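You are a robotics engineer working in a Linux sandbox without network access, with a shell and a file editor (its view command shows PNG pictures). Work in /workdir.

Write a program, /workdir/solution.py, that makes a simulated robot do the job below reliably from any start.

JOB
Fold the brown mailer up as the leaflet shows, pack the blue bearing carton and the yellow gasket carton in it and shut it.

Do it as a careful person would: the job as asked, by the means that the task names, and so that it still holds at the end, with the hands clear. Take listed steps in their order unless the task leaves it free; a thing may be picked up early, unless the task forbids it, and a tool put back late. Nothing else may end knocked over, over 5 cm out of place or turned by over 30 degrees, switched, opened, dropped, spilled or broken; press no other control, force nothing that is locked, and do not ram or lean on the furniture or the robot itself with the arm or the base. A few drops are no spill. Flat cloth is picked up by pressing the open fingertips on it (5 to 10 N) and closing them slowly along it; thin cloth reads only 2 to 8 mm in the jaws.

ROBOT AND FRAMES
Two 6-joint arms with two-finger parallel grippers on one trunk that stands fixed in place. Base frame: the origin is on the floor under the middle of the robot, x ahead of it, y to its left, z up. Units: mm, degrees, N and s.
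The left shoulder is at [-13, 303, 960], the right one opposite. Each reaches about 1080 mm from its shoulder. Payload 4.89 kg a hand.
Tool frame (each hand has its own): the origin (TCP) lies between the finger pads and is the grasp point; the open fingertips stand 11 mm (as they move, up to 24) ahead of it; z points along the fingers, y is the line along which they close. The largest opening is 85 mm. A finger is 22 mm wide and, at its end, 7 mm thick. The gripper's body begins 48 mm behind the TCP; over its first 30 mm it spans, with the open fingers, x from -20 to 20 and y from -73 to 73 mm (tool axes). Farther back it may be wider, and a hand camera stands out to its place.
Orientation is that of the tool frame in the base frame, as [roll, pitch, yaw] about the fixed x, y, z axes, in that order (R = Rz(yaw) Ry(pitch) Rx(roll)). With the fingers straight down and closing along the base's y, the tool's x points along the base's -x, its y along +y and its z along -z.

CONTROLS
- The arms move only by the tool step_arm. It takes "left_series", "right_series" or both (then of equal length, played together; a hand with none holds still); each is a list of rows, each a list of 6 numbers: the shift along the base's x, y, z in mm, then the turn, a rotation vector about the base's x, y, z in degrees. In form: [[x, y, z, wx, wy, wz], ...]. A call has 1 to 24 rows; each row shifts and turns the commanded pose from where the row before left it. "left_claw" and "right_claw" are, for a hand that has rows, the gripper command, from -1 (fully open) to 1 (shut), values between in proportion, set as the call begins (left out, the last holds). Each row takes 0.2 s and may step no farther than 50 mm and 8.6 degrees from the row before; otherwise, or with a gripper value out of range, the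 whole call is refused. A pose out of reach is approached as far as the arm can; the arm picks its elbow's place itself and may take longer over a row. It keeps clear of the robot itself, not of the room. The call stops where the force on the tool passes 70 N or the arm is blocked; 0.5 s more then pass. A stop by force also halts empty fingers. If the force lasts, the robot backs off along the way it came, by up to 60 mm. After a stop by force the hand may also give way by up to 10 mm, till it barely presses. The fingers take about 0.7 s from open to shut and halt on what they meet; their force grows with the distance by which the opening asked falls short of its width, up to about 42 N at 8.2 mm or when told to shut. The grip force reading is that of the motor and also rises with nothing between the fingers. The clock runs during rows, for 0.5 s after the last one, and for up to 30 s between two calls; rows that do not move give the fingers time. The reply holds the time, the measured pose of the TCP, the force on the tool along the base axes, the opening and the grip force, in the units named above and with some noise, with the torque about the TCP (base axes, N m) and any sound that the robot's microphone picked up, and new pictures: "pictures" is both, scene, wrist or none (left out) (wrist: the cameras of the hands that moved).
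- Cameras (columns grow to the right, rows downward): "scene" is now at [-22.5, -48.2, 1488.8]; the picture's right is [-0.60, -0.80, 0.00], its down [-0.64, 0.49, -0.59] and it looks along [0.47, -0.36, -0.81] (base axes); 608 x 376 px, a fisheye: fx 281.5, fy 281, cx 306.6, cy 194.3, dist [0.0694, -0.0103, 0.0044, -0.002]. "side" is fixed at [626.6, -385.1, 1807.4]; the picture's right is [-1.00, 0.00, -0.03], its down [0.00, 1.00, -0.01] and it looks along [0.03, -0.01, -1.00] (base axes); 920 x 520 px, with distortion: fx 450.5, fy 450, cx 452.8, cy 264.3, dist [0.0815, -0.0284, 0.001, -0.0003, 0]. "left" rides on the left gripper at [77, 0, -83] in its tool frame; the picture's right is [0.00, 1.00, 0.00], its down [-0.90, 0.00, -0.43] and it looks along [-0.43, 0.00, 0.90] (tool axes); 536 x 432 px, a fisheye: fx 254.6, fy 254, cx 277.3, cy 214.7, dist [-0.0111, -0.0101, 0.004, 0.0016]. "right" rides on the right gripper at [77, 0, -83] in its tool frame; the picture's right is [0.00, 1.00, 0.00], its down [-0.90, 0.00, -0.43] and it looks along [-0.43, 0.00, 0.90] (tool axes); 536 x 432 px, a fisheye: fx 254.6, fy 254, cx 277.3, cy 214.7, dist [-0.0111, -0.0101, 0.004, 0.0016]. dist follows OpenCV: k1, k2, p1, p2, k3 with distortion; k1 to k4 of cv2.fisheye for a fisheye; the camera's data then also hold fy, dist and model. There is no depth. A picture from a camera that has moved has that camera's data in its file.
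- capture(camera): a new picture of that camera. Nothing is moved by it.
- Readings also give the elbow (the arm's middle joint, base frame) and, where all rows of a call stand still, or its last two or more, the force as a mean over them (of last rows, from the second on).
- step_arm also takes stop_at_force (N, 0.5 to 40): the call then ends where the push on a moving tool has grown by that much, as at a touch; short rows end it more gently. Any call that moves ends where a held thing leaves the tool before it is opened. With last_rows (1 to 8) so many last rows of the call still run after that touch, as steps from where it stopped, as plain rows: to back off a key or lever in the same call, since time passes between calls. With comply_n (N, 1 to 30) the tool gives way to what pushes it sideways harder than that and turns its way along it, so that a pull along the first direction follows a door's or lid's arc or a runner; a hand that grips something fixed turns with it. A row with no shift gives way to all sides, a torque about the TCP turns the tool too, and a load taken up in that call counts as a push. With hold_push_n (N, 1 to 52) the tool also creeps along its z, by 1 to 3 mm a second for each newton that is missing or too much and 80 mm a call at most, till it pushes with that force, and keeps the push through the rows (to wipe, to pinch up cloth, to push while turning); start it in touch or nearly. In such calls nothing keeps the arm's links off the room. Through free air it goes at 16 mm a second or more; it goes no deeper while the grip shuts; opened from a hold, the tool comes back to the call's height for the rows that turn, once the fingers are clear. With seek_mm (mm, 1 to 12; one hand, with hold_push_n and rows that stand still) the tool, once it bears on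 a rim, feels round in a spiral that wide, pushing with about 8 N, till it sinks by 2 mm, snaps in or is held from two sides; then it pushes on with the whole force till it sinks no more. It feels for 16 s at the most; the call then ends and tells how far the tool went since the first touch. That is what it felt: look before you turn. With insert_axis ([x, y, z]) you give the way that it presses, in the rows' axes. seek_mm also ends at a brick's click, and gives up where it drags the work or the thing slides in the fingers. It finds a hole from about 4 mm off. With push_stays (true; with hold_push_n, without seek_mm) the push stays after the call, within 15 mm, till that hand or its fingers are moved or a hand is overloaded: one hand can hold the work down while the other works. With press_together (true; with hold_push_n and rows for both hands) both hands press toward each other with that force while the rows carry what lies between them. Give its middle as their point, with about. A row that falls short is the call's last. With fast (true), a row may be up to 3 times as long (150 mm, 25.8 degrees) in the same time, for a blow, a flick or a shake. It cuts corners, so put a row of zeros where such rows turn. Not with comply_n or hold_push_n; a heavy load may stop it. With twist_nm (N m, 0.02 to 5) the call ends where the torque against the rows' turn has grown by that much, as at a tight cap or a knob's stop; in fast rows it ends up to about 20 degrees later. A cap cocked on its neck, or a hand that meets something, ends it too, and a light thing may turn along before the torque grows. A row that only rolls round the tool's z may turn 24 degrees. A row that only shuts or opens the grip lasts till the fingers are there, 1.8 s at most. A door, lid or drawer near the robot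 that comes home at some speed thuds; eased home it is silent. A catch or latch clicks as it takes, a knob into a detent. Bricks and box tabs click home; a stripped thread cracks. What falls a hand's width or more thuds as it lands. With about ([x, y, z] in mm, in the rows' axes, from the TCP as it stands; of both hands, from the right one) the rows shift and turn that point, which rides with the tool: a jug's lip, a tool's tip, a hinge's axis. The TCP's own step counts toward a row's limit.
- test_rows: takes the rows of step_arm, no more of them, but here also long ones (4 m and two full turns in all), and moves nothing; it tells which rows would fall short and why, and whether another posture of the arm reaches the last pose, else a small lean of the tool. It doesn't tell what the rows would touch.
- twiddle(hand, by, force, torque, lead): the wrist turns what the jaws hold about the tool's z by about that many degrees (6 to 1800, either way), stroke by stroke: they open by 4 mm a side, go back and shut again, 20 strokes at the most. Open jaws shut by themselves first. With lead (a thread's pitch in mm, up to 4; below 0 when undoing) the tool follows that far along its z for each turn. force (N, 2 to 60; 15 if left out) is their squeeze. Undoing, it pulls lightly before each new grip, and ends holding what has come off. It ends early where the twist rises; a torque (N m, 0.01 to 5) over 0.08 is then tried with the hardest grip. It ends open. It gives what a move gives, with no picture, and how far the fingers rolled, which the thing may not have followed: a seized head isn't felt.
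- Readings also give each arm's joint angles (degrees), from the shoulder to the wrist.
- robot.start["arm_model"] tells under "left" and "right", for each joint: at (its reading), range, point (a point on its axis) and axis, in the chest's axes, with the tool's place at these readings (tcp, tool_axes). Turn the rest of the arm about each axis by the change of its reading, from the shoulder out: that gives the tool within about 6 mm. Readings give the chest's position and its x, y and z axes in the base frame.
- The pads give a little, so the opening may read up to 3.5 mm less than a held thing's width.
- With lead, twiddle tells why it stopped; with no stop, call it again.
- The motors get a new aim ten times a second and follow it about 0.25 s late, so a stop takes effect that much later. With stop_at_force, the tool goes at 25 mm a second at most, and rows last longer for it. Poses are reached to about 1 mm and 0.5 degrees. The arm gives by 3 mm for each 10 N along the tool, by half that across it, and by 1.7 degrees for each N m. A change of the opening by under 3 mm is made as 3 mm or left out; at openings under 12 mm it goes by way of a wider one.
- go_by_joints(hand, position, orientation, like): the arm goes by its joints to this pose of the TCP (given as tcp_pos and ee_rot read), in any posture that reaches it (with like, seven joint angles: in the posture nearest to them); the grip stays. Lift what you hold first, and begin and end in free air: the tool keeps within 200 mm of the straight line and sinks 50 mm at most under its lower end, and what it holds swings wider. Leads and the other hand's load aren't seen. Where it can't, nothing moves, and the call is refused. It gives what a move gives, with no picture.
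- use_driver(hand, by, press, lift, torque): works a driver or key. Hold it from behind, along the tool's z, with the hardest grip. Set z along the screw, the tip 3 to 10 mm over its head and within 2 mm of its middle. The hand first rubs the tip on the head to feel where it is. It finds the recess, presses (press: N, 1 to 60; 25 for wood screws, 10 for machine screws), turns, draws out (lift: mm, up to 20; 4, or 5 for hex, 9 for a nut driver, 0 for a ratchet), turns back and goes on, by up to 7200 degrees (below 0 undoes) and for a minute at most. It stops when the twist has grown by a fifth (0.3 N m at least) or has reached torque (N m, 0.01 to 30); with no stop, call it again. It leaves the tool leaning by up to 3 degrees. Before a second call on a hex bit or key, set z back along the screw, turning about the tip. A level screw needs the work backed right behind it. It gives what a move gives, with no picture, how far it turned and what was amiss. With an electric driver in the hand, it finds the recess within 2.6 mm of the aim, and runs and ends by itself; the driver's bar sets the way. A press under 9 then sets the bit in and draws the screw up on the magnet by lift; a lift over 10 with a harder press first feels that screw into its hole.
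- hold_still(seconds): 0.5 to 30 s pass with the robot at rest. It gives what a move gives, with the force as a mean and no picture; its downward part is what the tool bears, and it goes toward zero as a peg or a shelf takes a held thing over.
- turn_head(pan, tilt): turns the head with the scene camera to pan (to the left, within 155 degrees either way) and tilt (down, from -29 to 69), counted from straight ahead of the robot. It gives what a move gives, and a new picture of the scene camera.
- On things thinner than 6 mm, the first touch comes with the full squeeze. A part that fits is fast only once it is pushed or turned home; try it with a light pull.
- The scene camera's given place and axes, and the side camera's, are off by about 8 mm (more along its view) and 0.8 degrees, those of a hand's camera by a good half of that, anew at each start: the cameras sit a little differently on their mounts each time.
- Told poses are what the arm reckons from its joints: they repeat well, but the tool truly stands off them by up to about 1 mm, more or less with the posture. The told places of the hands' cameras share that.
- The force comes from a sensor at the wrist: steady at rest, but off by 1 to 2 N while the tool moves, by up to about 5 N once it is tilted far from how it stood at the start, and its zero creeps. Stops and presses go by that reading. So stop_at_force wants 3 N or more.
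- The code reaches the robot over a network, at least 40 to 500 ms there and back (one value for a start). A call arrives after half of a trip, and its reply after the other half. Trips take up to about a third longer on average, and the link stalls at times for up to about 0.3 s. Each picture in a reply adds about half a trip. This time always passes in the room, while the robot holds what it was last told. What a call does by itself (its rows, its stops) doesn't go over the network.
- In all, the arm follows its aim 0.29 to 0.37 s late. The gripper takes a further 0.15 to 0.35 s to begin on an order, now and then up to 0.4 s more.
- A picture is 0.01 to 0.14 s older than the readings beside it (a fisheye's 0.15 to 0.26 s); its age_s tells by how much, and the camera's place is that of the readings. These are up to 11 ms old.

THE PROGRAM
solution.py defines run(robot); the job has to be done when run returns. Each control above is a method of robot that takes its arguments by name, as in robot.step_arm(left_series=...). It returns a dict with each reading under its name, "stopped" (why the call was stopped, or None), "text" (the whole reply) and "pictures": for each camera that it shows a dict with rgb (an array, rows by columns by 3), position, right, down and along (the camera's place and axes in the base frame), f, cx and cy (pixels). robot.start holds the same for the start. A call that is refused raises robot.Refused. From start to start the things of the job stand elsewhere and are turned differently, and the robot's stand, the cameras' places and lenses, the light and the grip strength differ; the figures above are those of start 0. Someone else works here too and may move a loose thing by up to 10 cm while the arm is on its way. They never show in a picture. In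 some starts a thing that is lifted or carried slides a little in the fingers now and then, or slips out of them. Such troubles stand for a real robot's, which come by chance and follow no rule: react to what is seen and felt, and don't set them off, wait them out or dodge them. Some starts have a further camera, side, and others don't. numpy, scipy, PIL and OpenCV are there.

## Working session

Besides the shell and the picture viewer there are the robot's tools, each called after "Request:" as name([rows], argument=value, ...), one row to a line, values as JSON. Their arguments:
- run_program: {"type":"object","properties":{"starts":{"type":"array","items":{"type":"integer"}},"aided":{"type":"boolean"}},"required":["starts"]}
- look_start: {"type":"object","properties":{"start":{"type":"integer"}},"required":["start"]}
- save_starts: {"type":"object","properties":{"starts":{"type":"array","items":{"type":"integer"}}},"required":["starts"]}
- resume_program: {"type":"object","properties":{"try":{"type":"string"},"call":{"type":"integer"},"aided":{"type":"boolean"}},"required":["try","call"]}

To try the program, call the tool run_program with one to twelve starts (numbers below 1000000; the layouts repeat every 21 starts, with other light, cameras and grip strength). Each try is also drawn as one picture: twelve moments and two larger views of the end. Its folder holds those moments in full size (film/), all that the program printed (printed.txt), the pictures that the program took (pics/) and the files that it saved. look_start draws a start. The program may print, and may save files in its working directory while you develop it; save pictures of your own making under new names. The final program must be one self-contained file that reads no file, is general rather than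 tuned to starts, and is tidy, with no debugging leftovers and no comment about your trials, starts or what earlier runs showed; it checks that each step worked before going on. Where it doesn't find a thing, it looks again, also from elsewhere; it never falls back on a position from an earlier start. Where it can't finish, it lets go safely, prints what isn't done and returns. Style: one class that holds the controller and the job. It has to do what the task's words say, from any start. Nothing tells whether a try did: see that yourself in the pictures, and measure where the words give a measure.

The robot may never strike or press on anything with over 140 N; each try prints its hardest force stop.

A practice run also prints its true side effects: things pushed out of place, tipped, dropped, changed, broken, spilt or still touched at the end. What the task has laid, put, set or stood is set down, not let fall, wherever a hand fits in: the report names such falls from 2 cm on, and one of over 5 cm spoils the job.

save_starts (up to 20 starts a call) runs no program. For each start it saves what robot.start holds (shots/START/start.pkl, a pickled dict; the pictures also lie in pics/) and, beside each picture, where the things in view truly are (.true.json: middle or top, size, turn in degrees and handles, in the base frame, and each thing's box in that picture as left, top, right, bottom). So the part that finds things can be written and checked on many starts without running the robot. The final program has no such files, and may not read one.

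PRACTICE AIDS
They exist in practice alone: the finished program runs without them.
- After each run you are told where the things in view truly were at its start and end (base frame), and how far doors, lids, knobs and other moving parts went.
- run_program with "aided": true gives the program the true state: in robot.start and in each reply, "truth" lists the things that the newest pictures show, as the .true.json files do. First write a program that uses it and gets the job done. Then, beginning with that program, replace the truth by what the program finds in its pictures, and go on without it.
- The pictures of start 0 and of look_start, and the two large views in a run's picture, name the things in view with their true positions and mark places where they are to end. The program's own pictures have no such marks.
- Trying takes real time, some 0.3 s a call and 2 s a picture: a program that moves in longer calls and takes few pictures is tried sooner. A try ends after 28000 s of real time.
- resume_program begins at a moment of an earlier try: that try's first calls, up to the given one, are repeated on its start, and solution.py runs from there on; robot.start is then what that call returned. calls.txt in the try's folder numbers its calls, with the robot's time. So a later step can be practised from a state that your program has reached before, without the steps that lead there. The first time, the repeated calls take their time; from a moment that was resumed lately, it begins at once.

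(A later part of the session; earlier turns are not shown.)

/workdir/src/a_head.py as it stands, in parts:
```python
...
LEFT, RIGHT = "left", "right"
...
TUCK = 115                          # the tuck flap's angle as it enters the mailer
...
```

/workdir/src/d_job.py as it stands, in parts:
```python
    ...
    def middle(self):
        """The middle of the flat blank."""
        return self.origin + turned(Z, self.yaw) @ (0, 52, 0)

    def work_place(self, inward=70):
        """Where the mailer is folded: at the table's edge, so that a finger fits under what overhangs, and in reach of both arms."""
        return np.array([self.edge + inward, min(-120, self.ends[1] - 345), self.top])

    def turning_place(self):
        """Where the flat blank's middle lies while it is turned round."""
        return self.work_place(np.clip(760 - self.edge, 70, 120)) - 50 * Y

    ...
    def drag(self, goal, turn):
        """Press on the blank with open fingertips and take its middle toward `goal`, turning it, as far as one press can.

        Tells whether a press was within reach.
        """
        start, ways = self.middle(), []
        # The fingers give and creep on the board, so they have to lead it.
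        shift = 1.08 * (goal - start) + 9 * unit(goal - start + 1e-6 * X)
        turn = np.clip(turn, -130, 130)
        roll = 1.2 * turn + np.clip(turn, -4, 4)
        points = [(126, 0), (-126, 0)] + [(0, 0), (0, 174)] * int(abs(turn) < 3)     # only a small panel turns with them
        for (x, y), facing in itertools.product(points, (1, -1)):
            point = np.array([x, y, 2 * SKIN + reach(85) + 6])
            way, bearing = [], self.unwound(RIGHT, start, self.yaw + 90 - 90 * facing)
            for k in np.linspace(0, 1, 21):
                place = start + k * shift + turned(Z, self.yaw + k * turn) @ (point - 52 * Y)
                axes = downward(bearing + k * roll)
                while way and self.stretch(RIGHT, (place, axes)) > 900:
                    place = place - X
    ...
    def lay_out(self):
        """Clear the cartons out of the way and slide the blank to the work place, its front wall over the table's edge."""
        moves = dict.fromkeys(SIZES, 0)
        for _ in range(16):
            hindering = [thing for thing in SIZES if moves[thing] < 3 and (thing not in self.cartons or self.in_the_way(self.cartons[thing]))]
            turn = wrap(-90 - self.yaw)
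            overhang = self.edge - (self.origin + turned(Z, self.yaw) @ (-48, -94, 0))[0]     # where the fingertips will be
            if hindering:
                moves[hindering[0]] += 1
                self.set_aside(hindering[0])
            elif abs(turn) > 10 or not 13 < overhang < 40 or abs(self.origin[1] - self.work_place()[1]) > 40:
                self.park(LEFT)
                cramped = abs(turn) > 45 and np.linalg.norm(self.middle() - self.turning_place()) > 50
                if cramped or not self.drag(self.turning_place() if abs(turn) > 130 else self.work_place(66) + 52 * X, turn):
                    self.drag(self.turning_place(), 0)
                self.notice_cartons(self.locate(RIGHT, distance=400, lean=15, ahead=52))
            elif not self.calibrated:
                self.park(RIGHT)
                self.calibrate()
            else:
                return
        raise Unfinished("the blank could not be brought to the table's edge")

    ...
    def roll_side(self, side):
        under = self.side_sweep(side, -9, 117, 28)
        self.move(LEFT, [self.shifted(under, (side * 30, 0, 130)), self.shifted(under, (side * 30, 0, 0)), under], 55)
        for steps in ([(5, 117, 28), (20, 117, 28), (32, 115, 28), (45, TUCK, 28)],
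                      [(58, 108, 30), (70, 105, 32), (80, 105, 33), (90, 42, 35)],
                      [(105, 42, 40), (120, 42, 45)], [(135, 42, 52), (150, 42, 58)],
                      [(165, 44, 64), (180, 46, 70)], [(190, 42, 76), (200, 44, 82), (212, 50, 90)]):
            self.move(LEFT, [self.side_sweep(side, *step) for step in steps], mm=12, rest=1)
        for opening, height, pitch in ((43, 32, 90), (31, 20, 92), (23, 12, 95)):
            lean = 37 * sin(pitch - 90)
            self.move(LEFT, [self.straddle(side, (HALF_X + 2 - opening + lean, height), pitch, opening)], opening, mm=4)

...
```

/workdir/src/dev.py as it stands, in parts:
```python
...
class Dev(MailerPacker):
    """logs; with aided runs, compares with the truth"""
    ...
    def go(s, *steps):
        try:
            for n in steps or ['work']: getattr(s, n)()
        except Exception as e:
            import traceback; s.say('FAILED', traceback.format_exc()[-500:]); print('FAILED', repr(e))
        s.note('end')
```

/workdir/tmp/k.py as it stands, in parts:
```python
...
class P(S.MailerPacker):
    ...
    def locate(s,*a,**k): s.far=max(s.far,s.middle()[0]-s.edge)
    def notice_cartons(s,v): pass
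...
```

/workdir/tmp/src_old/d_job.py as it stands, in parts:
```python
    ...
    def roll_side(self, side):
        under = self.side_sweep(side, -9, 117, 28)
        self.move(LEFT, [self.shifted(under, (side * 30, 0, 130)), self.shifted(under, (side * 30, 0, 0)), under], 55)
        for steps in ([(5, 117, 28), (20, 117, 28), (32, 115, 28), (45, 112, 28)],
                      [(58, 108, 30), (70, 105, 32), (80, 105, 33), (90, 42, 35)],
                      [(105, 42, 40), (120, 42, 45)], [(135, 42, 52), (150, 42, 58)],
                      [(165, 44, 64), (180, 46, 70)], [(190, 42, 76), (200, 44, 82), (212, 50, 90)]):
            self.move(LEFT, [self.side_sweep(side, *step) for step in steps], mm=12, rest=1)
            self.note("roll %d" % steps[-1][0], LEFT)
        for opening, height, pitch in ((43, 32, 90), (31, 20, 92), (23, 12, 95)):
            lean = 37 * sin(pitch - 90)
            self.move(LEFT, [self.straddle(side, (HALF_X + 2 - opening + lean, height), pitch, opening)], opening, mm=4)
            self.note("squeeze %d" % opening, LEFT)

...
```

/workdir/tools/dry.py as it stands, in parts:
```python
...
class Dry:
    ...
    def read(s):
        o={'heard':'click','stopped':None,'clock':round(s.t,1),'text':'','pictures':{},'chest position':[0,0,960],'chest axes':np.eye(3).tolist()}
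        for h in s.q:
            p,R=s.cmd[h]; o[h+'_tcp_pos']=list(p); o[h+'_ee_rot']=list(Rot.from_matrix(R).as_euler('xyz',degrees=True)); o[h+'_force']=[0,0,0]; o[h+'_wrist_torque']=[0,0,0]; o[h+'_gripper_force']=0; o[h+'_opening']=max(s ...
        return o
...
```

```bash
cd /workdir; sed -n 300,560p src/d_job.py; cat src/dev.py tmp/e.py tmp/k.py tools/mk.sh
```

```text
        self.fold_side(-1)
        self.carry_mailer(self.work_place(self.LX), -90 - self.yaw)
        self.let_go(RIGHT)

    def let_go(self, hand, opening=30):
        self.grip(hand, opening)
        self.move(hand, [self.backed(self.aim[hand], 48)], mm=20)

    # ------------------------------------------------------------------ packing

    def hand_for(self, thing):
        return LEFT if (self.cartons[thing][1] > -220 if thing in self.cartons else thing == "blue") else RIGHT

    def grasp(self, hand, thing, known):
        """The pose, width and lean for taking a carton: across its short way and upright, as far as the arm reaches."""
        options = []
        for quarter, lean in itertools.product(range(4), range(0, 36, 3)):
            bearing, width = known["yaw"] + 90 * quarter, SIZES[thing][1 - quarter % 2]
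            axes = downward(bearing, lean)
            place = np.array([known["x"], known["y"], self.top + 4.5 + 11 * sin(lean)]) - reach(width) * axes[:, 2]
            roll = abs(wrap(bearing - self.homeward(hand, place)))
            if self.stretch(hand, (place + 60 * Z, axes)) < 905 and roll < 140:
                options.append((lean + 100 * (width > 60) + roll / 60, (place, axes), width, lean))
        if not options:
            raise Unfinished(f"the {thing} carton is out of reach")
        return min(options, key=lambda option: option[0])[1:]

    def pick(self, hand, thing, known):
        """Take a carton from the table. Gives the pose in which it was gripped, and its pose."""
        for _ in range(4):
            (place, axes), width, lean = self.grasp(hand, thing, known)
            self.move(hand, self.swing(hand, place + 55 * Z, bearing_of(axes), lean), 85, rest=2)
            seen = self.fit_carton(self.picture(hand), thing, (known["x"], known["y"]), self.top)
            if not seen or np.hypot(seen["x"] - known["x"], seen["y"] - known["y"]) > 20:
                known = self.find_carton(hand, thing)
                continue
            known = {**seen, "yaw": known["yaw"] + wrap(seen["yaw"] - known["yaw"], 90)}
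            low, width, _ = self.grasp(hand, thing, known)
            if np.trace(low[1].T @ axes) < 2.9:
                continue
            self.move(hand, [(low[0] + 35 * Z, low[1])])
            if not self.move(hand, [low], mm=5, stop_at_force=6):
                self.grip(hand, min(width + 8, 85))
                if abs(self.grip(hand, width - 2.7) - width) < 1.8:
                    self.held = hand, width
                    self.carry([(low[0] + 12 * Z, low[1])])
                    return low, known
            self.grip(hand, 85)
            self.move(hand, [(low[0] + 60 * Z, low[1])])
            known = self.find_carton(hand, thing)
        raise Unfinished(f"the {thing} carton could not be taken")

    def carry(self, way, mm=30, **options):
        """Move the hand that holds a carton, and make sure that it still does."""
        hand, width = self.held
        stopped = self.move(hand, way, mm=mm, laden=True, **options)
        if self.reading[hand + "_opening"] < width - 1.9 or "left the tool" in str(stopped):
            self.held = None
            self.grip(hand, width + 6)
            self.rise(hand, self.top + 130)
            raise Slipped("a carton slipped out of the fingers")
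        return stopped

    def set_down(self, depth):
        """Lower the held carton till it stands, by that much at most, and open the jaws a little."""
        hand, width = self.held
        place, axes = self.aim[hand]
        self.move(hand, [(place - depth * Z, axes)], mm=2, laden=True, stop_at_force=3)
        self.grip(hand, min(width + 6, 85))
        self.held = None

    def set_aside(self, thing):
        """Move a carton to a free place that its hand reaches upright, unless it lies at such a place."""
        hand = self.hand_for(thing)
        self.park(RIGHT if hand == LEFT else LEFT)
        known = self.find_carton(hand, thing)
        _, width, lean = self.grasp(hand, thing, known)
        if not (self.in_the_way(self.cartons[thing]) or lean or width > 60):
            return
        with contextlib.suppress(Slipped):
            (place, axes), known = self.pick(hand, thing, known)
            start = np.array([known["x"], known["y"], 0])
            goal = self.free_spot(hand, start[:2], self.swept() + [(other, 90) for name, other in self.cartons.items() if name != thing])
            turn = wrap(self.homeward(hand, goal) - bearing_of(axes))
            turn *= self.held[1] < 60
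            self.carry([(start + k * (np.r_[goal, 0] - start) + turned(Z, k * turn) @ (place - start) + 12 * Z, turned(Z, k * turn) @ axes)
                        for k in (0.25, 0.5, 0.75, 1)])
            self.set_down(15)
            self.cartons[thing] = goal
            self.grip(hand, 85)
            self.rise(hand, self.top + 100)

    def stow(self, x):
        """Set the held carton down on the mailer's floor. It travels low over the table till it is beside the mailer."""
        hand, width = self.held
        side = -1 if hand == LEFT else 1
        beside = self.tips((side * 200, -12, 15), tool(-Z, -Y), width)
        self.carry(self.swing(hand, beside[0], self.yaw - 90))
        self.carry([self.shifted(beside, (0, 0, 70)), self.tips((x, -12, 85), tool(-Z, -Y), width)], rest=2)
        view = self.picture(hand)
        if not self.recognise(view):
            self.locate(hand, self.yaw - 90, distance=300, lean=20, ahead=0)
        low = self.tips((x, 3, 2 * SKIN + 4.5), tool(-Z, -Y), width)
        self.carry([self.shifted(low, (0, -8, 80)), self.backed(low, 65), self.backed(low, 12)], 20)
        self.set_down(15)
        self.move(hand, [self.backed(low, 75), self.shifted(low, (0, -12, 100))], mm=25)

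    def inspect(self, hand, thing):
        """The x and y of a carton's corners in the mailer's frame, or None if it isn't seen in there."""
        view = self.locate(hand, self.yaw - 90, ["lid", "tuck"], 290, 14, 0)
        place = self.spot(view, thing)
        if place is None or np.linalg.norm(place - self.origin[:2]) > 90:
            return None
        known = self.fit_carton(view, thing, place, self.top + 2 * SKIN)
        if known is None:
            return None
        corners = np.c_[SOLIDS[thing]["base"][0], np.zeros(4)] @ turned(Z, known["yaw"]).T + (known["x"], known["y"], 0)
        return ((corners - self.origin) @ turned(Z, self.yaw))[:, :2]

    def pack(self, thing, x):
        """Put a carton in the mailer; gives its corners there."""
        for _ in range(4):
            hand = self.hand_for(thing)
            self.park(RIGHT if hand == LEFT else LEFT)
            known = self.find_carton(hand, thing)
            _, width, lean = self.grasp(hand, thing, known)
            if lean or width > 60:
                self.set_aside(thing)
                continue
            with contextlib.suppress(Slipped):
                self.pick(hand, thing, known)
                self.stow(x)
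            corners = self.inspect(hand, thing)
            if corners is not None:
                return corners
        raise Unfinished(f"the {thing} carton could not be put in")

    def pack_both(self):
        """The jaws fit in only near the middle, so the first carton is pushed aside for the second."""
        self.locate(RIGHT, self.yaw - 90, ["lid", "tuck"], 300, 20, 0)
        corners = self.pack("blue", 17)
        hand = self.hand_for("blue")
        for _ in range(3):
            if corners is None or corners[:, 0].max() > 64:
                break
            self.nudge(hand, 1, corners[:, 0].min(), corners[:, 0].min() + 67 - corners[:, 0].max())
            corners = self.inspect(hand, "blue")
        if corners is None or corners[:, 0].min() < 8:
            raise Unfinished("the blue carton leaves no room for the yellow one")
        self.pack("yellow", -21)

    def nudge(self, hand, side, start, end):
        """Push a carton along the mailer's floor toward that side, its near face from x = start to end."""
        def behind(x, height):
            return self.tips((x - side * 7.5, 3, height), tool(-Z, -Y))

        self.move(hand, [self.shifted(behind(start - side * 7, 110), (0, -12, 0)), behind(start - side * 7, 85)], 0, rest=2)
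        self.move(hand, [behind(start - side * 7, 8)], mm=25)
        self.move(hand, [behind(end, 8)], mm=6, rest=1)
        self.move(hand, [behind(end - side * 5, 12), behind(end - side * 5, 100)])

    # ------------------------------------------------------------------ shutting

    def wing_sweep(self, side, angle, opening=55):
        axes = tool((-side * cos(33), -sin(33), 0), Y)
        radius = np.interp(angle, [0, 90, 125], [43, 42, 40])
        return self.on_lid_flap((side * WING_X, LID_Y + 62, 0), side * X, angle, radius, axes, opening)

    def wing_squeeze(self, side, opening, gap):
        axes = tool((-side * cos(33), -sin(33), 0), Y)
        return self.tips((side * 50, LID_Y + 62, opening / 2 - gap), axes, opening, "lid")

    def flatten_wing(self, hand, side, shut):
        """Roll a wing over and squeeze it onto the lid, so that it will spring back to a right angle only."""
        behind = self.wing_sweep(side, -20)
        clear = self.backed(behind, 40)
        self.move(hand, self.swing(hand, self.shifted(clear, (side * 45, -75, 20))[0], self.yaw + 90 + 90 * side), 55)
        self.move(hand, [self.shifted(clear, (side * 20, -10, 0)), clear, behind])
        for angles in ((0, 15, 30, 45), (60, 75, 90), (105, 115, 125)):
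            self.move(hand, [self.wing_sweep(side, a) for a in angles], mm=10, rest=1)
        for opening, gap in ((36, 4), (20, 1), (shut, 0)):
            self.move(hand, [self.wing_squeeze(side, opening, gap)], opening, mm=4, rest=1)
        self.fold[SIDES[side] + " wing"] = 175

    def tilt_lid(self, end):
        way = []
        for self.fold["lid"] in np.linspace(self.fold["lid"], end, 5)[1:]:
            way.append(self.wing_squeeze(-1, 4, 0))
        self.move(LEFT, way, rest=1)

    def free_wing(self, hand, side):
        self.move(hand, [self.wing_squeeze(side, 72, 7)], 72, mm=8, rest=2)
        self.back_off(hand, 70)
        self.fold[SIDES[side] + " wing"] = 92

    def tuck_sweep(self, angle, radius=33, opening=50):
        lean = np.interp(angle, [0, 45, TUCK], [8, 10, TUCK_LEAN]) if opening == 0 else TUCK_LEAN
        axes = tool((0, -cos(lean), sin(lean)), X)
        return self.on_lid_flap((10, TUCK_Y, 0), Y, angle, radius, axes, opening)

    def roll_tuck(self):
        """Fold the tuck flap over, ending with the jaws across the corner that it makes with the lid."""
        behind = self.tuck_sweep(-30, 50, 0)
        self.move(RIGHT, [self.shifted(self.aim[RIGHT], (10, 0, 90))])
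        self.move(RIGHT, self.swing(RIGHT, behind[0] + 35 * Z, self.yaw), 0)
        self.move(RIGHT, [behind])
        for steps in (((-15, 45), (0, 45), (15, 45), (30, 45), (45, 44)), ((60, 42), (75, 40), (90, 40), (100, 40))):
            self.move(RIGHT, [self.tuck_sweep(*step, 0) for step in steps], mm=10, rest=1)
        self.move(RIGHT, [self.tuck_sweep(a, 42, 0) for a in (80, 60, 40)], mm=12)
        self.move(RIGHT, [self.tuck_sweep(35, 44)], 50, mm=8, rest=2)
        for steps in (((50, 42), (65, 40), (80, 38)), ((92, 36), (102, 34), (TUCK, 33))):
            self.move(RIGHT, [self.tuck_sweep(*step) for step in steps], mm=10, rest=1)
        self.move(RIGHT, [self.tuck_sweep(TUCK, 33, 32 / cos(TUCK_LEAN))], 32 / cos(TUCK_LEAN), mm=2, rest=2)
        self.fold["tuck"] = TUCK

    def lower_lid(self, end):
        way = []
        for self.fold["lid"] in np.linspace(self.fold["lid"], end, int((end - self.fold["lid"]) / 4) + 2)[1:]:
            way.append(self.tuck_sweep(TUCK, 33, 32 / cos(TUCK_LEAN)))
        self.move(RIGHT, way, rest=1)

    def press_lid(self):
        above = self.tips((0, -40, 130), tool(-Z, X))
        self.move(RIGHT, [self.backed(self.aim[RIGHT], 45), above], mm=25)
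        self.grip(RIGHT, 0)
        self.move(RIGHT, [self.tips((0, -40, 75), tool(-Z, X))], mm=6)
        self.move(RIGHT, [self.tips((0, -40, 62), tool(-Z, X))], mm=2, rest=2)
        self.back_off(RIGHT, 70)
        self.fold.update({"lid": 90, "tuck": 90})

    def shut(self):
        self.park(LEFT)
        self.retake_front(OVER_RIGHT, 60, ["lid", "tuck", "left wing", "right wing"])
        self.flatten_wing(LEFT, -1, 4)
        self.tilt_lid(8)
        self.let_go(RIGHT)
        self.flatten_wing(RIGHT, 1, 12)
        self.free_wing(RIGHT, 1)
        self.tilt_lid(self.LTILT)
        self.roll_tuck()
        self.free_wing(LEFT, -1)
        self.park(LEFT)
        self.lower_lid(68)
        self.press_lid()
        self.locate(RIGHT, self.yaw - 40, ["lid"], 260, 40, 0)

    # ------------------------------------------------------------------ the job

    def work(self):
        self.survey()
        self.touch_table()
        self.raise_front()
        self.raise_back()
        self.fold_sides()
        self.pack_both()
        self.shut()
        self.park(RIGHT)


np.set_printoptions(precision=1, suppress=True, linewidth=200)
import os, sys
NAMES = {'blue': 'blue bearing carton', 'yellow': 'yellow gasket carton', 'mailer': 'brown mailer'}
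def short(n): return ''.join(w[0] for w in n.split())
def truename(c): return 'brown mailer ' + {'front': 'front wall', 'back': 'back wall', 'tuck': 'tuck flap'}.get(c, c.replace('wing', 'lid wing').replace('outer', 'outer wall').replace('inner', 'inner wall').replace('top', 'wall top'))
class Dev(MailerPacker):
    """logs; with aided runs, compares with the truth"""
    ENOUGH = 0.5; LX = 90; LY = -90; LYAW = -90; LTILT = 24; notes = (); shots = 0
    def __init__(s, robot):
        super().__init__(robot); s.T = {}; s.fresh = set(); s.pushing = False
        for n in s.notes: s.wrapped(n)
    def wrapped(s, n):
        f = getattr(s, n)
        def g(*a, **k):
            r = f(*a, **k); s.note(n + str(a or '').replace(' ', '')); return r
        setattr(s, n, g)
    def take(s, o):
        t = o.get('truth') or []
        if isinstance(t, dict): t = t.get('things', t)
        for k in t: s.T[k['name']] = k
        s.fresh = {k['name'] for k in t}
    def picture(s, hand):
        o = s.robot.capture(camera=hand); s.take(o); s.shots += 1
        return s.classify({**o['pictures'][hand], 'hand': hand})
    def say(s, *a):
        with open('log.txt', 'a') as f: print('%3.0f' % s.reading['clock'], *a, file=f)
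    def who(s):
        f = sys._getframe(2); n = []
        while f: n.append(f.f_code.co_name); f = f.f_back
        return [k for k in n if k not in ('move', 'locate', 'recognise', 'g', 'grip', 'back_off', 'look', 'rise', 'carry', 'check_aim')][0]
    def off(s, thing, k):
        m = s.T.get(NAMES[thing])
        if not m or NAMES[thing] not in s.fresh: return '(%.0f %.0f %.0f)' % (k['x'], k['y'], k['yaw'])
        return '(%.0f %.0f %.0f) err %.1f %.1f %.1f' % (*m['centre'][:2], m['yaw'], k['x'] - m['centre'][0], k['y'] - m['centre'][1], wrap(k['yaw'] - m['yaw'], {'mailer': 360, 'blue': 90, 'yellow': 180}[thing]))
    def fit(s, views, thing, known, spread, *a):
        r = super().fit(views, thing, known, spread, *a); s.last = r; s.shares = getattr(s, 'shares', []) + ['%.2f' % r[1]]; return r
    def recognise(s, view, loose=()):
        b = s.believed(); s.shares = []; r = super().recognise(view, loose); k = s.believed()
        s.say('#%d' % s.shots, s.who(), view['hand'][0], *s.shares, s.off('mailer', k), 'moved %.1f %.1f %.1f' % (k['x'] - b['x'], k['y'] - b['y'], k['yaw'] - b['yaw']),
              *['%s=%.0f/%.0f' % (short(c), k.get(c, 0), s.T.get(truename(c), {}).get('now', -99) if truename(c) in s.fresh else -99) for c in loose])
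        return r
    def fit_carton(s, view, thing, *a):
        s.shares = []; r = super().fit_carton(view, thing, *a); s.say('#%d' % s.shots, s.who(), thing, *s.shares, r and s.off(thing, r)); return r
    def survey(s): super().survey(); s.say('survey top %.1f edge %.0f' % (s.top, s.edge), s.ends, s.off('mailer', s.believed()), s.cartons)
    def touch_table(s): super().touch_table(); s.say('touched %.1f' % s.top)
    def calibrate(s): s.shares = []; super().calibrate(); s.say('calibrated', *s.shares, np.array(list(s.mounts.values())), 'edge %.1f' % s.edge, s.off('mailer', s.believed()))
    def check_aim(s, hand):
        p, R = s.commanded(hand); q, Q = s.aim[hand]
        a = np.degrees(Rotation.from_matrix(R @ Q.T).magnitude()); d = np.linalg.norm(p - q)
        if (d > 4.5 or a > 3.5) and not s.pushing: s.say('  OFF', s.who(), hand[0], p - q, round(a, 1), np.array(s.reading[hand + '_force']))
        super().check_aim(hand)
    def move(s, hand, way, opening=None, **kw):
        s.pushing = 'hold_push_n' in kw
        r = super().move(hand, way, opening, **kw)
        if r and 'as much as was asked' not in r: s.say('  STOP', s.who(), hand, r[:70])
        for k, v in s.reading.items():
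            if not k.startswith(('left_', 'right_', 'clock', 'chest', 'head', 'stopped', 'truth', 'text', 'pictures', 'hardest press', 'stops so far')) and 'joints allow' not in k: s.say('  KEY', s.who(), k[:60], str(v)[:70])
        return r
    def note(s, tag, cam='scene'):
        s.take(s.robot.capture(camera=cam)); m = s.T.get('brown mailer', {}); Q = turned(Z, s.yaw or 0)
        F = lambda h: ' '.join('%.0f' % v for v in Q.T @ np.array(s.reading[h + '_force']))
        ang = ' '.join('%s=%.0f' % (short(k[13:]), t['now']) for k, t in sorted(s.T.items()) if abs(t.get('now', 0)) > 1.5 and k in s.fresh and abs(t['now'] - 90) > .9)
        s.say(tag, *(['%.0f' % v for v in m['centre']] + ['y%.0f' % m['yaw'], 'T%d' % m['tilt']] if 'brown mailer' in s.fresh else ['-']), ang, '|L', F(LEFT), '%.1f' % s.reading['left_opening'], '|R', F(RIGHT), '%.1f' % s.reading['right_opening'])
    def go(s, *steps):
        try:
            for n in steps or ['work']: getattr(s, n)()
        except Exception as e:
            import traceback; s.say('FAILED', traceback.format_exc()[-500:]); print('FAILED', repr(e))
        s.note('end')
def run(robot):
    Dev.notes=('raise_back','fold_ear','roll_side','lock_side','flatten_wing','free_wing','tilt_lid','roll_tuck','lower_lid','press_lid')
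    Dev(robot).go()
from vis import *
import collections
class P(S.MailerPacker):
    def move(s,h,way,*a,**k):
        if way: s.aim[h]=way[-1]
    def commanded(s,h): return s.aim[h]
    def park(s,h): pass
    def locate(s,*a,**k): s.far=max(s.far,s.middle()[0]-s.edge)
    def notice_cartons(s,v): pass
    def in_the_way(s,p): return False
    def drag(s,g,t):
        m=s.middle(); y=s.yaw; r=super().drag(g,t); s.origin=s.origin-.07*(s.middle()-m); s.n+=r; s.log.append((round(s.yaw-y),*np.round(s.middle()[:2]-(s.edge,0)).astype(int).tolist())); return r
g=np.random.default_rng(0); C=collections.Counter(); bad=0
for i in range(400):
    x=P(R0()); x.calibrated=True; x.top=740; x.edge=g.choice([590,643,695]); x.ends=(-900,300); x.cartons={'blue':0,'yellow':0}; x.n=0; x.log=[]; x.far=0
    x.yaw=y0=g.uniform(-180,180); m=np.array([min(x.edge+g.uniform(50,300),930),g.uniform(-470,-140),740]); x.origin=m-S.turned(S.Z,x.yaw)@(0,52,0)
    try: x.lay_out(); C[x.n]+=1
    except S.Unfinished:
        bad+=1
        if bad<6: print(x.edge,m,round(y0),x.log[:7])
print(sorted(C.items()),bad)
#!/bin/sh
cd /workdir; cat src/a_head.py src/b_motion.py src/c_vision.py src/d_job.py src/dev.py tmp/e.py > solution.py
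```

```bash
cd /workdir; python3 - <<'E'
p='src/d_job.py'; s=open(p).read()
s=s.replace("(45, TUCK, 28)","(45, 112, 28)")
old=s[s.index("                cramped = abs(turn) > 45"):s.index("                self.notice_cartons(self.locate(RIGHT, distance=400, lean=15")]
new='''                roomy, goal = self.turning_place(), self.work_place(66) + 52 * X
                cramped = abs(turn) > 45 and np.linalg.norm(self.middle() - roomy) > 50
                if cramped or not self.drag(roomy if abs(turn) > 130 else goal, turn):
                    self.drag(roomy if abs(turn) > 45 else goal, 0)
'''
s=s.replace(old,new); open(p,'w').write(s)
E
grep -n "TUCK" src/d_job.py; tools/mk.sh; export PYTHONPATH=tools:$PYTHONPATH; python3 tmp/k.py; Q=1 python3 tools/dry2.py 14:693 0 | tail -20; cat tools/dry2.py
```

```text
497:        lean = np.interp(angle, [0, 45, TUCK], [8, 10, TUCK_LEAN]) if opening == 0 else TUCK_LEAN
499:        return self.on_lid_flap((10, TUCK_Y, 0), Y, angle, radius, axes, opening)
511:        for steps in (((50, 42), (65, 40), (80, 38)), ((92, 36), (102, 34), (TUCK, 33))):
513:        self.move(RIGHT, [self.tuck_sweep(TUCK, 33, 32 / cos(TUCK_LEAN))], 32 / cos(TUCK_LEAN), mm=2, rest=2)
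514:        self.fold["tuck"] = TUCK
519:            way.append(self.tuck_sweep(TUCK, 33, 32 / cos(TUCK_LEAN)))
695 [ 755.2 -464.5  740. ] -83 [(0, 60, -465), (0, 69, -118), (0, 69, -118), (0, 76, -120), (0, 76, -120), (0, 76, -120), (0, 76, -120)]
695 [ 930.  -372.3  740. ] 52 [(0, 103, -211), (0, 70, -170), (-130, 70, -170), (0, 70, -170), (0, 73, -120), (0, 73, -120), (0, 74, -120)]
695 [ 780.1 -150.2  740. ] -85 [(0, 85, -150), (0, 77, -120), (0, 77, -120), (0, 78, -120), (0, 78, -120), (0, 78, -120), (0, 78, -120)]
[(1, 107), (2, 176), (3, 100), (4, 13), (5, 1)] 3
14 edge 693 t609 l err0 jump18 gap38 margin7 r err0 jump14 gap51 margin15 ['pick blue lean0 w52', 'drag 0/0 67mm', 'drag -124/-137 0mm', 'drag 0/-14 0mm', 'drag 0/0 54mm', 'drag -14/-14 48mm', 'pick blue lean0 w52', 'pick yellow lean18 w50', 'pick yellow lean0 w50']
0 edge 588 t543 l err0 jump19 gap32 margin17 r err0 jump14 gap51 margin16 ['pick blue lean0 w52', 'drag 24/24 230mm', 'pick blue lean0 w52', 'pick yellow lean0 w50']
"""kinematic dry run of the whole job with faked sight: python3 tools/dry2.py layout[:edge] ..."""
import sys; sys.path[:0]=['/workdir/tools','/workdir']
from dry import *
import solution as S, glob, json
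EDGE=json.load(open('/workdir/tmp/edges.json'))
class Fake(S.MailerPacker):
    ENOUGH=.5; LX=float(os.environ.get('LX',S.Dev.LX)); LY=float(os.environ.get('LY',S.Dev.LY)); LYAW=float(os.environ.get('LYAW',S.Dev.LYAW)); LTILT=float(os.environ.get('LTILT',S.Dev.LTILT))
    def picture(s,hand): return {'hand':hand}
    def recognise(s,v,loose=()): return True
    def notice_cartons(s,v): pass
    def survey(s):
        s.rise('left',1100); s.rise('right',1100)
        for side in S.SIDES: s.look(S.SIDES[side],np.array([800,-260-side*260,750]),470,lean=20)
        m=s.T['brown mailer']; s.top=740.; s.edge=s.robot.edge; s.ends=s.E[1:]; s.origin=np.array([*m['centre'][:2],740.]); s.yaw=m['yaw']
        s.cartons={k:np.array(s.T[S.NAMES[k]]['centre'][:2]) for k in S.SIZES}; s.cy={k:s.T[S.NAMES[k]]['yaw'] for k in S.SIZES}
    def fit(s,v,t,k,*a): return {**s.mounts,**k},1
    def measure_edge(s,v): pass
    def spot(s,v,t): return s.cartons[t]
    def fit_carton(s,v,t,p,h): return {'x':p[0],'y':p[1],'yaw':s.cy[t]}
    def inspect(s,hand,thing):
        s.locate(hand,s.yaw-90,[],290,14,0); return np.array([[s.cx-26,0],[s.cx+26,0]])
    def stow(s,x): super().stow(x); s.cx=x
    def nudge(s,h,side,a,b): super().nudge(h,side,a,b); s.cx+=b-a
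    def set_down(s,d):
        h=s.held[0]; super().set_down(d); R=s.aim[h][1]; s.cy[s.thing]+=np.degrees(np.arctan2(R[1,0],R[0,0]))-s.b0
    def pick(s,h,t,k):
        r=super().pick(h,t,k); R=r[0][1]; s.thing=t; s.b0=np.degrees(np.arctan2(R[1,0],R[0,0])); s.log.append('pick %s lean%.0f w%d'%(t,np.degrees(np.arccos(min(1,-R[2,2]))),s.held[1])); return r
    def grip(s,h,w):
        r=super().grip(h,w)
        if sys._getframe(1).f_code.co_name=='pick' and w<80 and abs(w-round(w))>.1: s.robot.w[h]=w+2.5; s.reading[h+'_opening']=r=w+2.5
        return max(r,2.6)
    def move(s,h,way,opening=None,**k):
        r=super().move(h,way,opening,**k)
        if sys._getframe(1).f_code.co_name=='touch_table' and 'hold_push_n' in k:
            r=super().move(h,[(np.array([*s.aim[h][0][:2],764]),s.aim[h][1])]); s.reading['left_force']=[0,0,5.5]
        return r
    def carry_mailer(s,p,t): s.robot.held=s.aim['right']; super().carry_mailer(p,t); s.robot.held=None
    def drag(s,g,t):
        y=s.yaw; m=s.middle(); r=super().drag(g,t); d=s.middle()-m; s.origin=s.origin-.07*d; s.log.append('drag %.0f/%.0f %.0fmm'%(s.yaw-y,t,np.linalg.norm(d))); return r
def go(k,edge=None,upto=None,quiet=False):
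    T={}
    for f in glob.glob(f'/workdir/shots/{k}/pics/*.true.json'):
        for t in json.load(open(f))['things']: T[t['name']]=t
    E=EDGE[str(k)]; r=Dry(edge or E[0]); st=pickle.load(open(f'/workdir/shots/{k}/start.pkl','rb'))
    for h in r.q: r.cmd[h]=(np.array(st[h+'_tcp_pos']),r.cmd[h][1]); r.q[h]=A[h].ik(*r.cmd[h],np.array(st[h+'_joint angles'])[[0,1,3,4,5,6]],200)[0]
    r.start=r.read(); x=Fake(r); x.T=T; x.E=E; x.log=[]; r.x=x
    for n in('survey','touch_table','lay_out','raise_front','raise_back','fold_sides','pack_both','shut'):
        getattr(x,n)()
        if not quiet: r.report(n)
        if n==upto: break
    if quiet:
        print(k,'edge',r.edge,'t%.0f'%r.t,*['%s err%.0f jump%.0f gap%.0f margin%.0f'%(h[0],-v[0],-v[1],v[3],v[6:].min()) for h,v in r.m.items()],x.log)
    else: print(x.log)
if __name__=='__main__':
    for a in sys.argv[1:]:
        k,_,e=a.partition(':'); go(int(k),int(e) if e else None,os.environ.get('UPTO'),bool(os.environ.get('Q')))
```

```bash
cd /workdir; sed -i 's/\[(0, 0), (0, 174)\] \* int(abs(turn) < 3)/[(0, 0), (0, 88), (0, 174)] * int(abs(turn) < 3)/' src/d_job.py; tools/mk.sh; export PYTHONPATH=tools:$PYTHONPATH; python3 tmp/k.py; cat > tmp/e.py <<'E'
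def run(robot):
    Dev.notes=('raise_back','fold_ear','roll_side','lock_side','nudge','flatten_wing','free_wing','tilt_lid','roll_tuck','lower_lid','press_lid')
    Dev(robot).go()
E
tools/mk.sh
```

```text
695 [ 930.  -372.3  740. ] 52 [(0, 103, -211), (0, 70, -170), (-130, 70, -170), (0, 70, -170), (0, 73, -120), (0, 73, -120), (0, 74, -120)]
[(1, 110), (2, 179), (3, 105), (4, 5)] 1
```

Request:
run_program(starts=[0,1,10,14], aided=true)

```text
start 0: the program ran to its end; ended at 338 s after 160 calls; force stops 0; side effects: spares box front is still touched; picture: runs/048_start0/film.png
truly, at the start (base frame, mm): brown mailer middle [771.0, -325.0, 741.0], turned -114.0 degrees; blue bearing carton middle [706.0, -68.0, 749.0], turned -15.0 degrees; brown mailer inside top [774.0, -327.0, 743.0], turned -114.0 degrees; yellow gasket carton middle [729.0, -735.0, 750.0], turned -49.0 degrees; brown mailer left front ear middle [738.0, -185.0, 741.0], turned to -0.0 degrees (shut 90.0, open 0.0); brown mailer right front ear middle [645.0, -396.0, 741.0], turned to -0.0 degrees (shut 90.0, open 0.0); brown mailer right inner wall middle [692.0, -503.0, 741.0], turned to 0.0 degrees (shut 90.0, open 0.0); brown mailer right wall top middle [706.0, -472.0, 741.0], turned to 0.0 degrees (shut 90.0, open 0.0); brown mailer front wall middle [690.0, -290.0, 741.0], turned to 0.0 degrees (shut 90.0, open 0.0); brown mailer right outer wall middle [720.0, -440.0, 741.0], turned to -0.0 degrees (shut 90.0, open 0.0); brown mailer left wall top middle [835.0, -179.0, 741.0], turned to 0.0 degrees (shut 90.0, open 0.0); brown mailer left inner wall middle [849.0, -148.0, 741.0], turned to 0.0 degrees (shut 90.0, open 0.0); brown mailer left outer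 wall middle [821.0, -211.0, 741.0], turned to -0.0 degrees (shut 90.0, open 0.0)
truly, at the end (base frame, mm): brown mailer middle [690.0, -156.0, 742.0], turned 140.0 degrees; blue bearing carton middle [856.0, 141.0, 749.0], turned -19.0 degrees; brown mailer inside top [687.0, -159.0, 743.0], turned 140.0 degrees; yellow gasket carton middle [729.0, -735.0, 750.0], turned -49.0 degrees; brown mailer right wall top middle [621.0, -99.0, 806.0], turned to 69.6 degrees (shut 90.0, open 0.0); brown mailer front wall middle [726.0, -113.0, 774.0], turned to 89.6 degrees (shut 90.0, open 0.0); brown mailer left front ear middle [814.0, -188.0, 773.0], turned to 0.0 degrees (shut 90.0, open 0.0); brown mailer right lid wing middle [561.0, -146.0, 858.0], turned to 1.0 degrees (shut 90.0, open 0.0); brown mailer right inner wall middle [624.0, -101.0, 776.0], turned to 109.3 degrees (shut 90.0, open 0.0); brown mailer right outer wall middle [618.0, -96.0, 774.0], turned to 89.9 degrees (shut 90.0, open 0.0); brown mailer right back ear middle [598.0, -126.0, 775.0], turned to 89.5 degrees (shut 90.0, open 0.0); brown mailer right front ear middle [641.0, -74.0, 773.0], turned to 89.5 degrees (shut 90.0, open 0.0); brown mailer left outer wall middle [785.0, -237.0, 742.0], turned to 0.4 degrees (shut 90.0, open 0.0); brown mailer lid middle [641.0, -214.0, 858.0], turned to -3.2 degrees (shut 90.0, open 0.0); brown mailer left wall top middle [812.0, -260.0, 743.0], turned to 0.4 degrees (shut 90.0, open 0.0); brown mailer back wall middle [651.0, -203.0, 773.0], turned to 82.5 degrees (shut 90.0, open 0.0)
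truly, parts that move: brown mailer left front ear turns from 90 (shut) to 0 (open) degrees: -0 at the start, -0 to -0 on the way, 0 at the end; brown mailer right front ear turns from 90 (shut) to 0 (open) degrees: -0 at the start, -0 to 170.7 on the way, 89.5 at the end; brown mailer right inner wall turns from 90 (shut) to 0 (open) degrees: 0 at the start, 0 to 119 on the way, 109.3 at the end; brown mailer right wall top turns from 90 (shut) to 0 (open) degrees: 0 at the start, 0 to 74.3 on the way, 69.6 at the end; brown mailer front wall turns from 90 (shut) to 0 (open) degrees: 0 at the start, 0 to 99.5 on the way, 89.6 at the end; brown mailer right outer wall turns from 90 (shut) to 0 (open) degrees: -0 at the start, -0 to 90.4 on the way, 89.9 at the end; brown mailer left wall top turns from 90 (shut) to 0 (open) degrees: 0 at the start, 0 to 0.5 on the way, 0.4 at the end; brown mailer left inner wall turns from 90 (shut) to 0 (open) degrees: 0 at the start, 0 to 0.1 on the way, 0.1 at the end
FAILED Unfinished('the tabs of a side wall did not click home')

start 1: the program ran to its end; ended at 734 s after 372 calls; force stops 0; side effects: none; picture: runs/048_start1/film.png
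truly, at the start (base frame, mm): brown mailer middle [882.0, -307.0, 741.0], turned 58.0 degrees; blue bearing carton middle [838.0, 38.0, 749.0], turned 49.0 degrees; brown mailer inside top [878.0, -305.0, 743.0], turned 58.0 degrees; yellow gasket carton middle [952.0, -576.0, 750.0], turned 9.0 degrees; brown mailer tuck flap middle [664.0, -169.0, 741.0], turned to -0.0 degrees (shut 90.0, open 0.0); brown mailer left lid wing middle [678.0, -302.0, 741.0], turned to 0.0 degrees (shut 90.0, open 0.0); brown mailer right lid wing middle [790.0, -124.0, 741.0], turned to 0.0 degrees (shut 90.0, open 0.0); brown mailer lid middle [734.0, -214.0, 741.0], turned to -0.0 degrees (shut 90.0, open 0.0); brown mailer left back ear middle [747.0, -358.0, 741.0], turned to 0.0 degrees (shut 90.0, open 0.0); brown mailer right back ear middle [870.0, -163.0, 741.0], turned to 0.0 degrees (shut 90.0, open 0.0); brown mailer left inner wall middle [778.0, -471.0, 741.0], turned to 0.0 degrees (shut 90.0, open 0.0); brown mailer back wall middle [807.0, -260.0, 741.0], turned to -0.0 degrees (shut 90.0, open 0.0); brown mailer left wall top middle [796.0, -442.0, 741.0], turned to 0.0 degrees (shut 90.0, open 0.0); brown mailer left outer wall middle [815.0, -412.0, 741.0], turned to -0.0 degrees (shut 90.0, open 0.0)
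truly, at the end (base frame, mm): brown mailer middle [738.0, -128.0, 741.0], turned -93.0 degrees; blue bearing carton middle [732.0, -172.0, 752.0], turned 86.0 degrees; brown mailer inside top [742.0, -128.0, 743.0], turned -93.0 degrees; yellow gasket carton middle [752.0, -108.0, 753.0], turned 0.0 degrees; brown mailer right lid wing middle [731.0, -210.0, 821.0], turned to 89.9 degrees (shut 90.0, open 0.0); brown mailer right wall top middle [733.0, -218.0, 805.0], turned to 79.2 degrees (shut 90.0, open 0.0); brown mailer right front ear middle [702.0, -216.0, 771.0], turned to 89.5 degrees (shut 90.0, open 0.0); brown mailer right outer wall middle [732.0, -221.0, 773.0], turned to 89.7 degrees (shut 90.0, open 0.0); brown mailer right inner wall middle [733.0, -214.0, 775.0], turned to 100.1 degrees (shut 90.0, open 0.0); brown mailer right back ear middle [763.0, -220.0, 771.0], turned to 89.5 degrees (shut 90.0, open 0.0)
truly, parts that move: brown mailer tuck flap turns from 90 (shut) to 0 (open) degrees: -0 at the start, -2.3 to 117 on the way, 52.9 at the end; brown mailer left lid wing turns from 90 (shut) to 0 (open) degrees: 0 at the start, 0 to 172 on the way, 103.2 at the end; brown mailer right lid wing turns from 90 (shut) to 0 (open) degrees: 0 at the start, 0 to 168.7 on the way, 89.9 at the end; brown mailer lid turns from 90 (shut) to 0 (open) degrees: -0 at the start, -13.2 to 86.8 on the way, 49.7 at the end; brown mailer left back ear turns from 90 (shut) to 0 (open) degrees: 0 at the start, -42.5 to 172 on the way, 89.5 at the end; brown mailer right back ear turns from 90 (shut) to 0 (open) degrees: 0 at the start, -42.5 to 167.1 on the way, 89.5 at the end; brown mailer left inner wall turns from 90 (shut) to 0 (open) degrees: 0 at the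 start, 0 to 109.9 on the way, 92.3 at the end; brown mailer back wall turns from 90 (shut) to 0 (open) degrees: -0 at the start, -0.1 to 153.3 on the way, 91.2 at the end

start 10: the program ran to its end; ended at 273 s after 123 calls; force stops 0; side effects: spares box front is still touched; picture: runs/048_start10/film.png
truly, at the start (base frame, mm): brown mailer middle [819.0, -237.0, 741.0], turned 103.0 degrees; blue bearing carton middle [683.0, -85.0, 749.0], turned -41.0 degrees; brown mailer inside top [815.0, -238.0, 743.0], turned 103.0 degrees; yellow gasket carton middle [807.0, -676.0, 750.0], turned 127.0 degrees; brown mailer left lid wing middle [672.0, -378.0, 741.0], turned to 0.0 degrees (shut 90.0, open 0.0); brown mailer right lid wing middle [626.0, -172.0, 741.0], turned to 0.0 degrees (shut 90.0, open 0.0); brown mailer right back ear middle [709.0, -144.0, 741.0], turned to 0.0 degrees (shut 90.0, open 0.0); brown mailer right inner wall middle [777.0, -47.0, 741.0], turned to 0.0 degrees (shut 90.0, open 0.0); brown mailer tuck flap middle [568.0, -293.0, 741.0], turned to -0.0 degrees (shut 90.0, open 0.0); brown mailer right wall top middle [784.0, -81.0, 741.0], turned to 0.0 degrees (shut 90.0, open 0.0); brown mailer left back ear middle [760.0, -368.0, 741.0], turned to 0.0 degrees (shut 90.0, open 0.0); brown mailer right outer wall middle [792.0, -115.0, 741.0], turned to -0.0 degrees (shut 90.0, open 0.0); brown mailer lid middle [649.0, -275.0, 741.0], turned to -0.0 degrees (shut 90.0, open 0.0); brown mailer back wall middle [733.0, -256.0, 741.0], turned to -0.0 degrees (shut 90.0, open 0.0); brown mailer left inner wall middle [862.0, -426.0, 741.0], turned to 0.0 degrees (shut 90.0, open 0.0); brown mailer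 left wall top middle [854.0, -393.0, 741.0], turned to 0.0 degrees (shut 90.0, open 0.0)
truly, at the end (base frame, mm): brown mailer middle [690.0, -122.0, 743.0], turned -156.0 degrees; blue bearing carton middle [806.0, 202.0, 749.0], turned -16.0 degrees; brown mailer inside top [691.0, -125.0, 744.0], turned -156.0 degrees; yellow gasket carton middle [807.0, -676.0, 750.0], turned 127.0 degrees; brown mailer front wall middle [667.0, -70.0, 775.0], turned to 89.7 degrees (shut 90.0, open 0.0); brown mailer left front ear middle [772.0, -24.0, 774.0], turned to 0.0 degrees (shut 90.0, open 0.0); brown mailer left outer wall middle [804.0, -71.0, 743.0], turned to 0.3 degrees (shut 90.0, open 0.0); brown mailer left wall top middle [836.0, -57.0, 743.0], turned to 0.3 degrees (shut 90.0, open 0.0); brown mailer back wall middle [714.0, -178.0, 773.0], turned to 81.8 degrees (shut 90.0, open 0.0); brown mailer left back ear middle [821.0, -146.0, 769.0], turned to -33.8 degrees (shut 90.0, open 0.0); brown mailer left lid wing middle [819.0, -153.0, 857.0], turned to 0.5 degrees (shut 90.0, open 0.0); brown mailer lid middle [722.0, -196.0, 857.0], turned to -6.1 degrees (shut 90.0, open 0.0); brown mailer left inner wall middle [867.0, -43.0, 743.0], turned to 0.1 degrees (shut 90.0, open 0.0); brown mailer right front ear middle [562.0, -116.0, 774.0], turned to 0.1 degrees (shut 90.0, open 0.0); brown mailer right outer wall middle [575.0, -172.0, 743.0], turned to 0.0 degrees (shut 90.0, open 0.0); brown mailer right back ear middle [618.0, -235.0, 769.0], turned to -33.8 degrees (shut 90.0, open 0.0)
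truly, parts that move: brown mailer left lid wing turns from 90 (shut) to 0 (open) degrees: 0 at the start, 0 to 0.5 on the way, 0.5 at the end; brown mailer right lid wing turns from 90 (shut) to 0 (open) degrees: 0 at the start, 0 to 0.1 on the way, 0.1 at the end; brown mailer right back ear turns from 90 (shut) to 0 (open) degrees: 0 at the start, -63.6 to 0.1 on the way, -33.8 at the end; brown mailer right inner wall turns from 90 (shut) to 0 (open) degrees: 0 at the start, 0 to 0 on the way, -0 at the end; brown mailer tuck flap turns from 90 (shut) to 0 (open) degrees: -0 at the start, -3.6 to 1.1 on the way, -1.3 at the end; brown mailer right wall top turns from 90 (shut) to 0 (open) degrees: 0 at the start, 0 to 0.3 on the way, 0 at the end; brown mailer left back ear turns from 90 (shut) to 0 (open) degrees: 0 at the start, -63.6 to 0.7 on the way, -33.8 at the end; brown mailer right outer wall turns from 90 (shut) to 0 (open) degrees: -0 at the start, -0 to -0 on the way, 0 at the end
FAILED Unfinished('the right hand fell short: row 4 (row 4: joint 6 at its end (1 is at the shoulder); short by 3.0 mm and 3.0 degrees)')

start 14: the program ran to its end; ended at 733 s after 354 calls; force stops 0; side effects: none; picture: runs/048_start14/film.png
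truly, at the start (base frame, mm): brown mailer middle [850.0, -243.0, 741.0], turned 47.0 degrees; blue bearing carton middle [813.0, 21.0, 749.0], turned -4.0 degrees; brown mailer inside top [848.0, -241.0, 743.0], turned 47.0 degrees; yellow gasket carton middle [999.0, -427.0, 750.0], turned 124.0 degrees; brown mailer left inner wall middle [718.0, -385.0, 741.0], turned to 0.0 degrees (shut 90.0, open 0.0); brown mailer left wall top middle [741.0, -360.0, 741.0], turned to 0.0 degrees (shut 90.0, open 0.0); brown mailer left outer wall middle [765.0, -335.0, 741.0], turned to -0.0 degrees (shut 90.0, open 0.0); brown mailer tuck flap middle [663.0, -68.0, 741.0], turned to -0.0 degrees (shut 90.0, open 0.0); brown mailer left back ear middle [709.0, -268.0, 741.0], turned to 0.0 degrees (shut 90.0, open 0.0); brown mailer left front ear middle [835.0, -387.0, 741.0], turned to -0.0 degrees (shut 90.0, open 0.0); brown mailer left lid wing middle [651.0, -201.0, 741.0], turned to 0.0 degrees (shut 90.0, open 0.0); brown mailer lid middle [723.0, -124.0, 741.0], turned to -0.0 degrees (shut 90.0, open 0.0); brown mailer right lid wing middle [795.0, -47.0, 741.0], turned to 0.0 degrees (shut 90.0, open 0.0)
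truly, at the end (base frame, mm): brown mailer middle [777.0, -127.0, 741.0], turned -88.0 degrees; blue bearing carton middle [769.0, -168.0, 752.0], turned 2.0 degrees; brown mailer inside top [781.0, -127.0, 743.0], turned -88.0 degrees; yellow gasket carton middle [770.0, -106.0, 753.0], turned -177.0 degrees; brown mailer right lid wing middle [777.0, -208.0, 821.0], turned to 94.2 degrees (shut 90.0, open 0.0); brown mailer right wall top middle [779.0, -217.0, 805.0], turned to 77.9 degrees (shut 90.0, open 0.0); brown mailer right front ear middle [748.0, -218.0, 771.0], turned to 89.5 degrees (shut 90.0, open 0.0); brown mailer right outer wall middle [780.0, -221.0, 773.0], turned to 89.7 degrees (shut 90.0, open 0.0); brown mailer right inner wall middle [779.0, -214.0, 775.0], turned to 101.3 degrees (shut 90.0, open 0.0); brown mailer right back ear middle [810.0, -216.0, 771.0], turned to 89.5 degrees (shut 90.0, open 0.0)
truly, parts that move: brown mailer left inner wall turns from 90 (shut) to 0 (open) degrees: 0 at the start, 0 to 107.6 on the way, 91.5 at the end; brown mailer left wall top turns from 90 (shut) to 0 (open) degrees: 0 at the start, 0 to 99.4 on the way, 87.8 at the end; brown mailer left outer wall turns from 90 (shut) to 0 (open) degrees: -0 at the start, -0 to 90.4 on the way, 89.6 at the end; brown mailer tuck flap turns from 90 (shut) to 0 (open) degrees: -0 at the start, -3.3 to 113.7 on the way, 50.7 at the end; brown mailer left back ear turns from 90 (shut) to 0 (open) degrees: 0 at the start, -50.5 to 172 on the way, 89.5 at the end; brown mailer left front ear turns from 90 (shut) to 0 (open) degrees: -0 at the start, -0 to 169 on the way, 89.5 at the end; brown mailer left lid wing turns from 90 (shut) to 0 (open) degrees: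 0 at the start, 0 to 172 on the way, 103.2 at the end; brown mailer lid turns from 90 (shut) to 0 (open) degrees: -0 at the start, -15.3 to 86.8 on the way, 50 at the end
```

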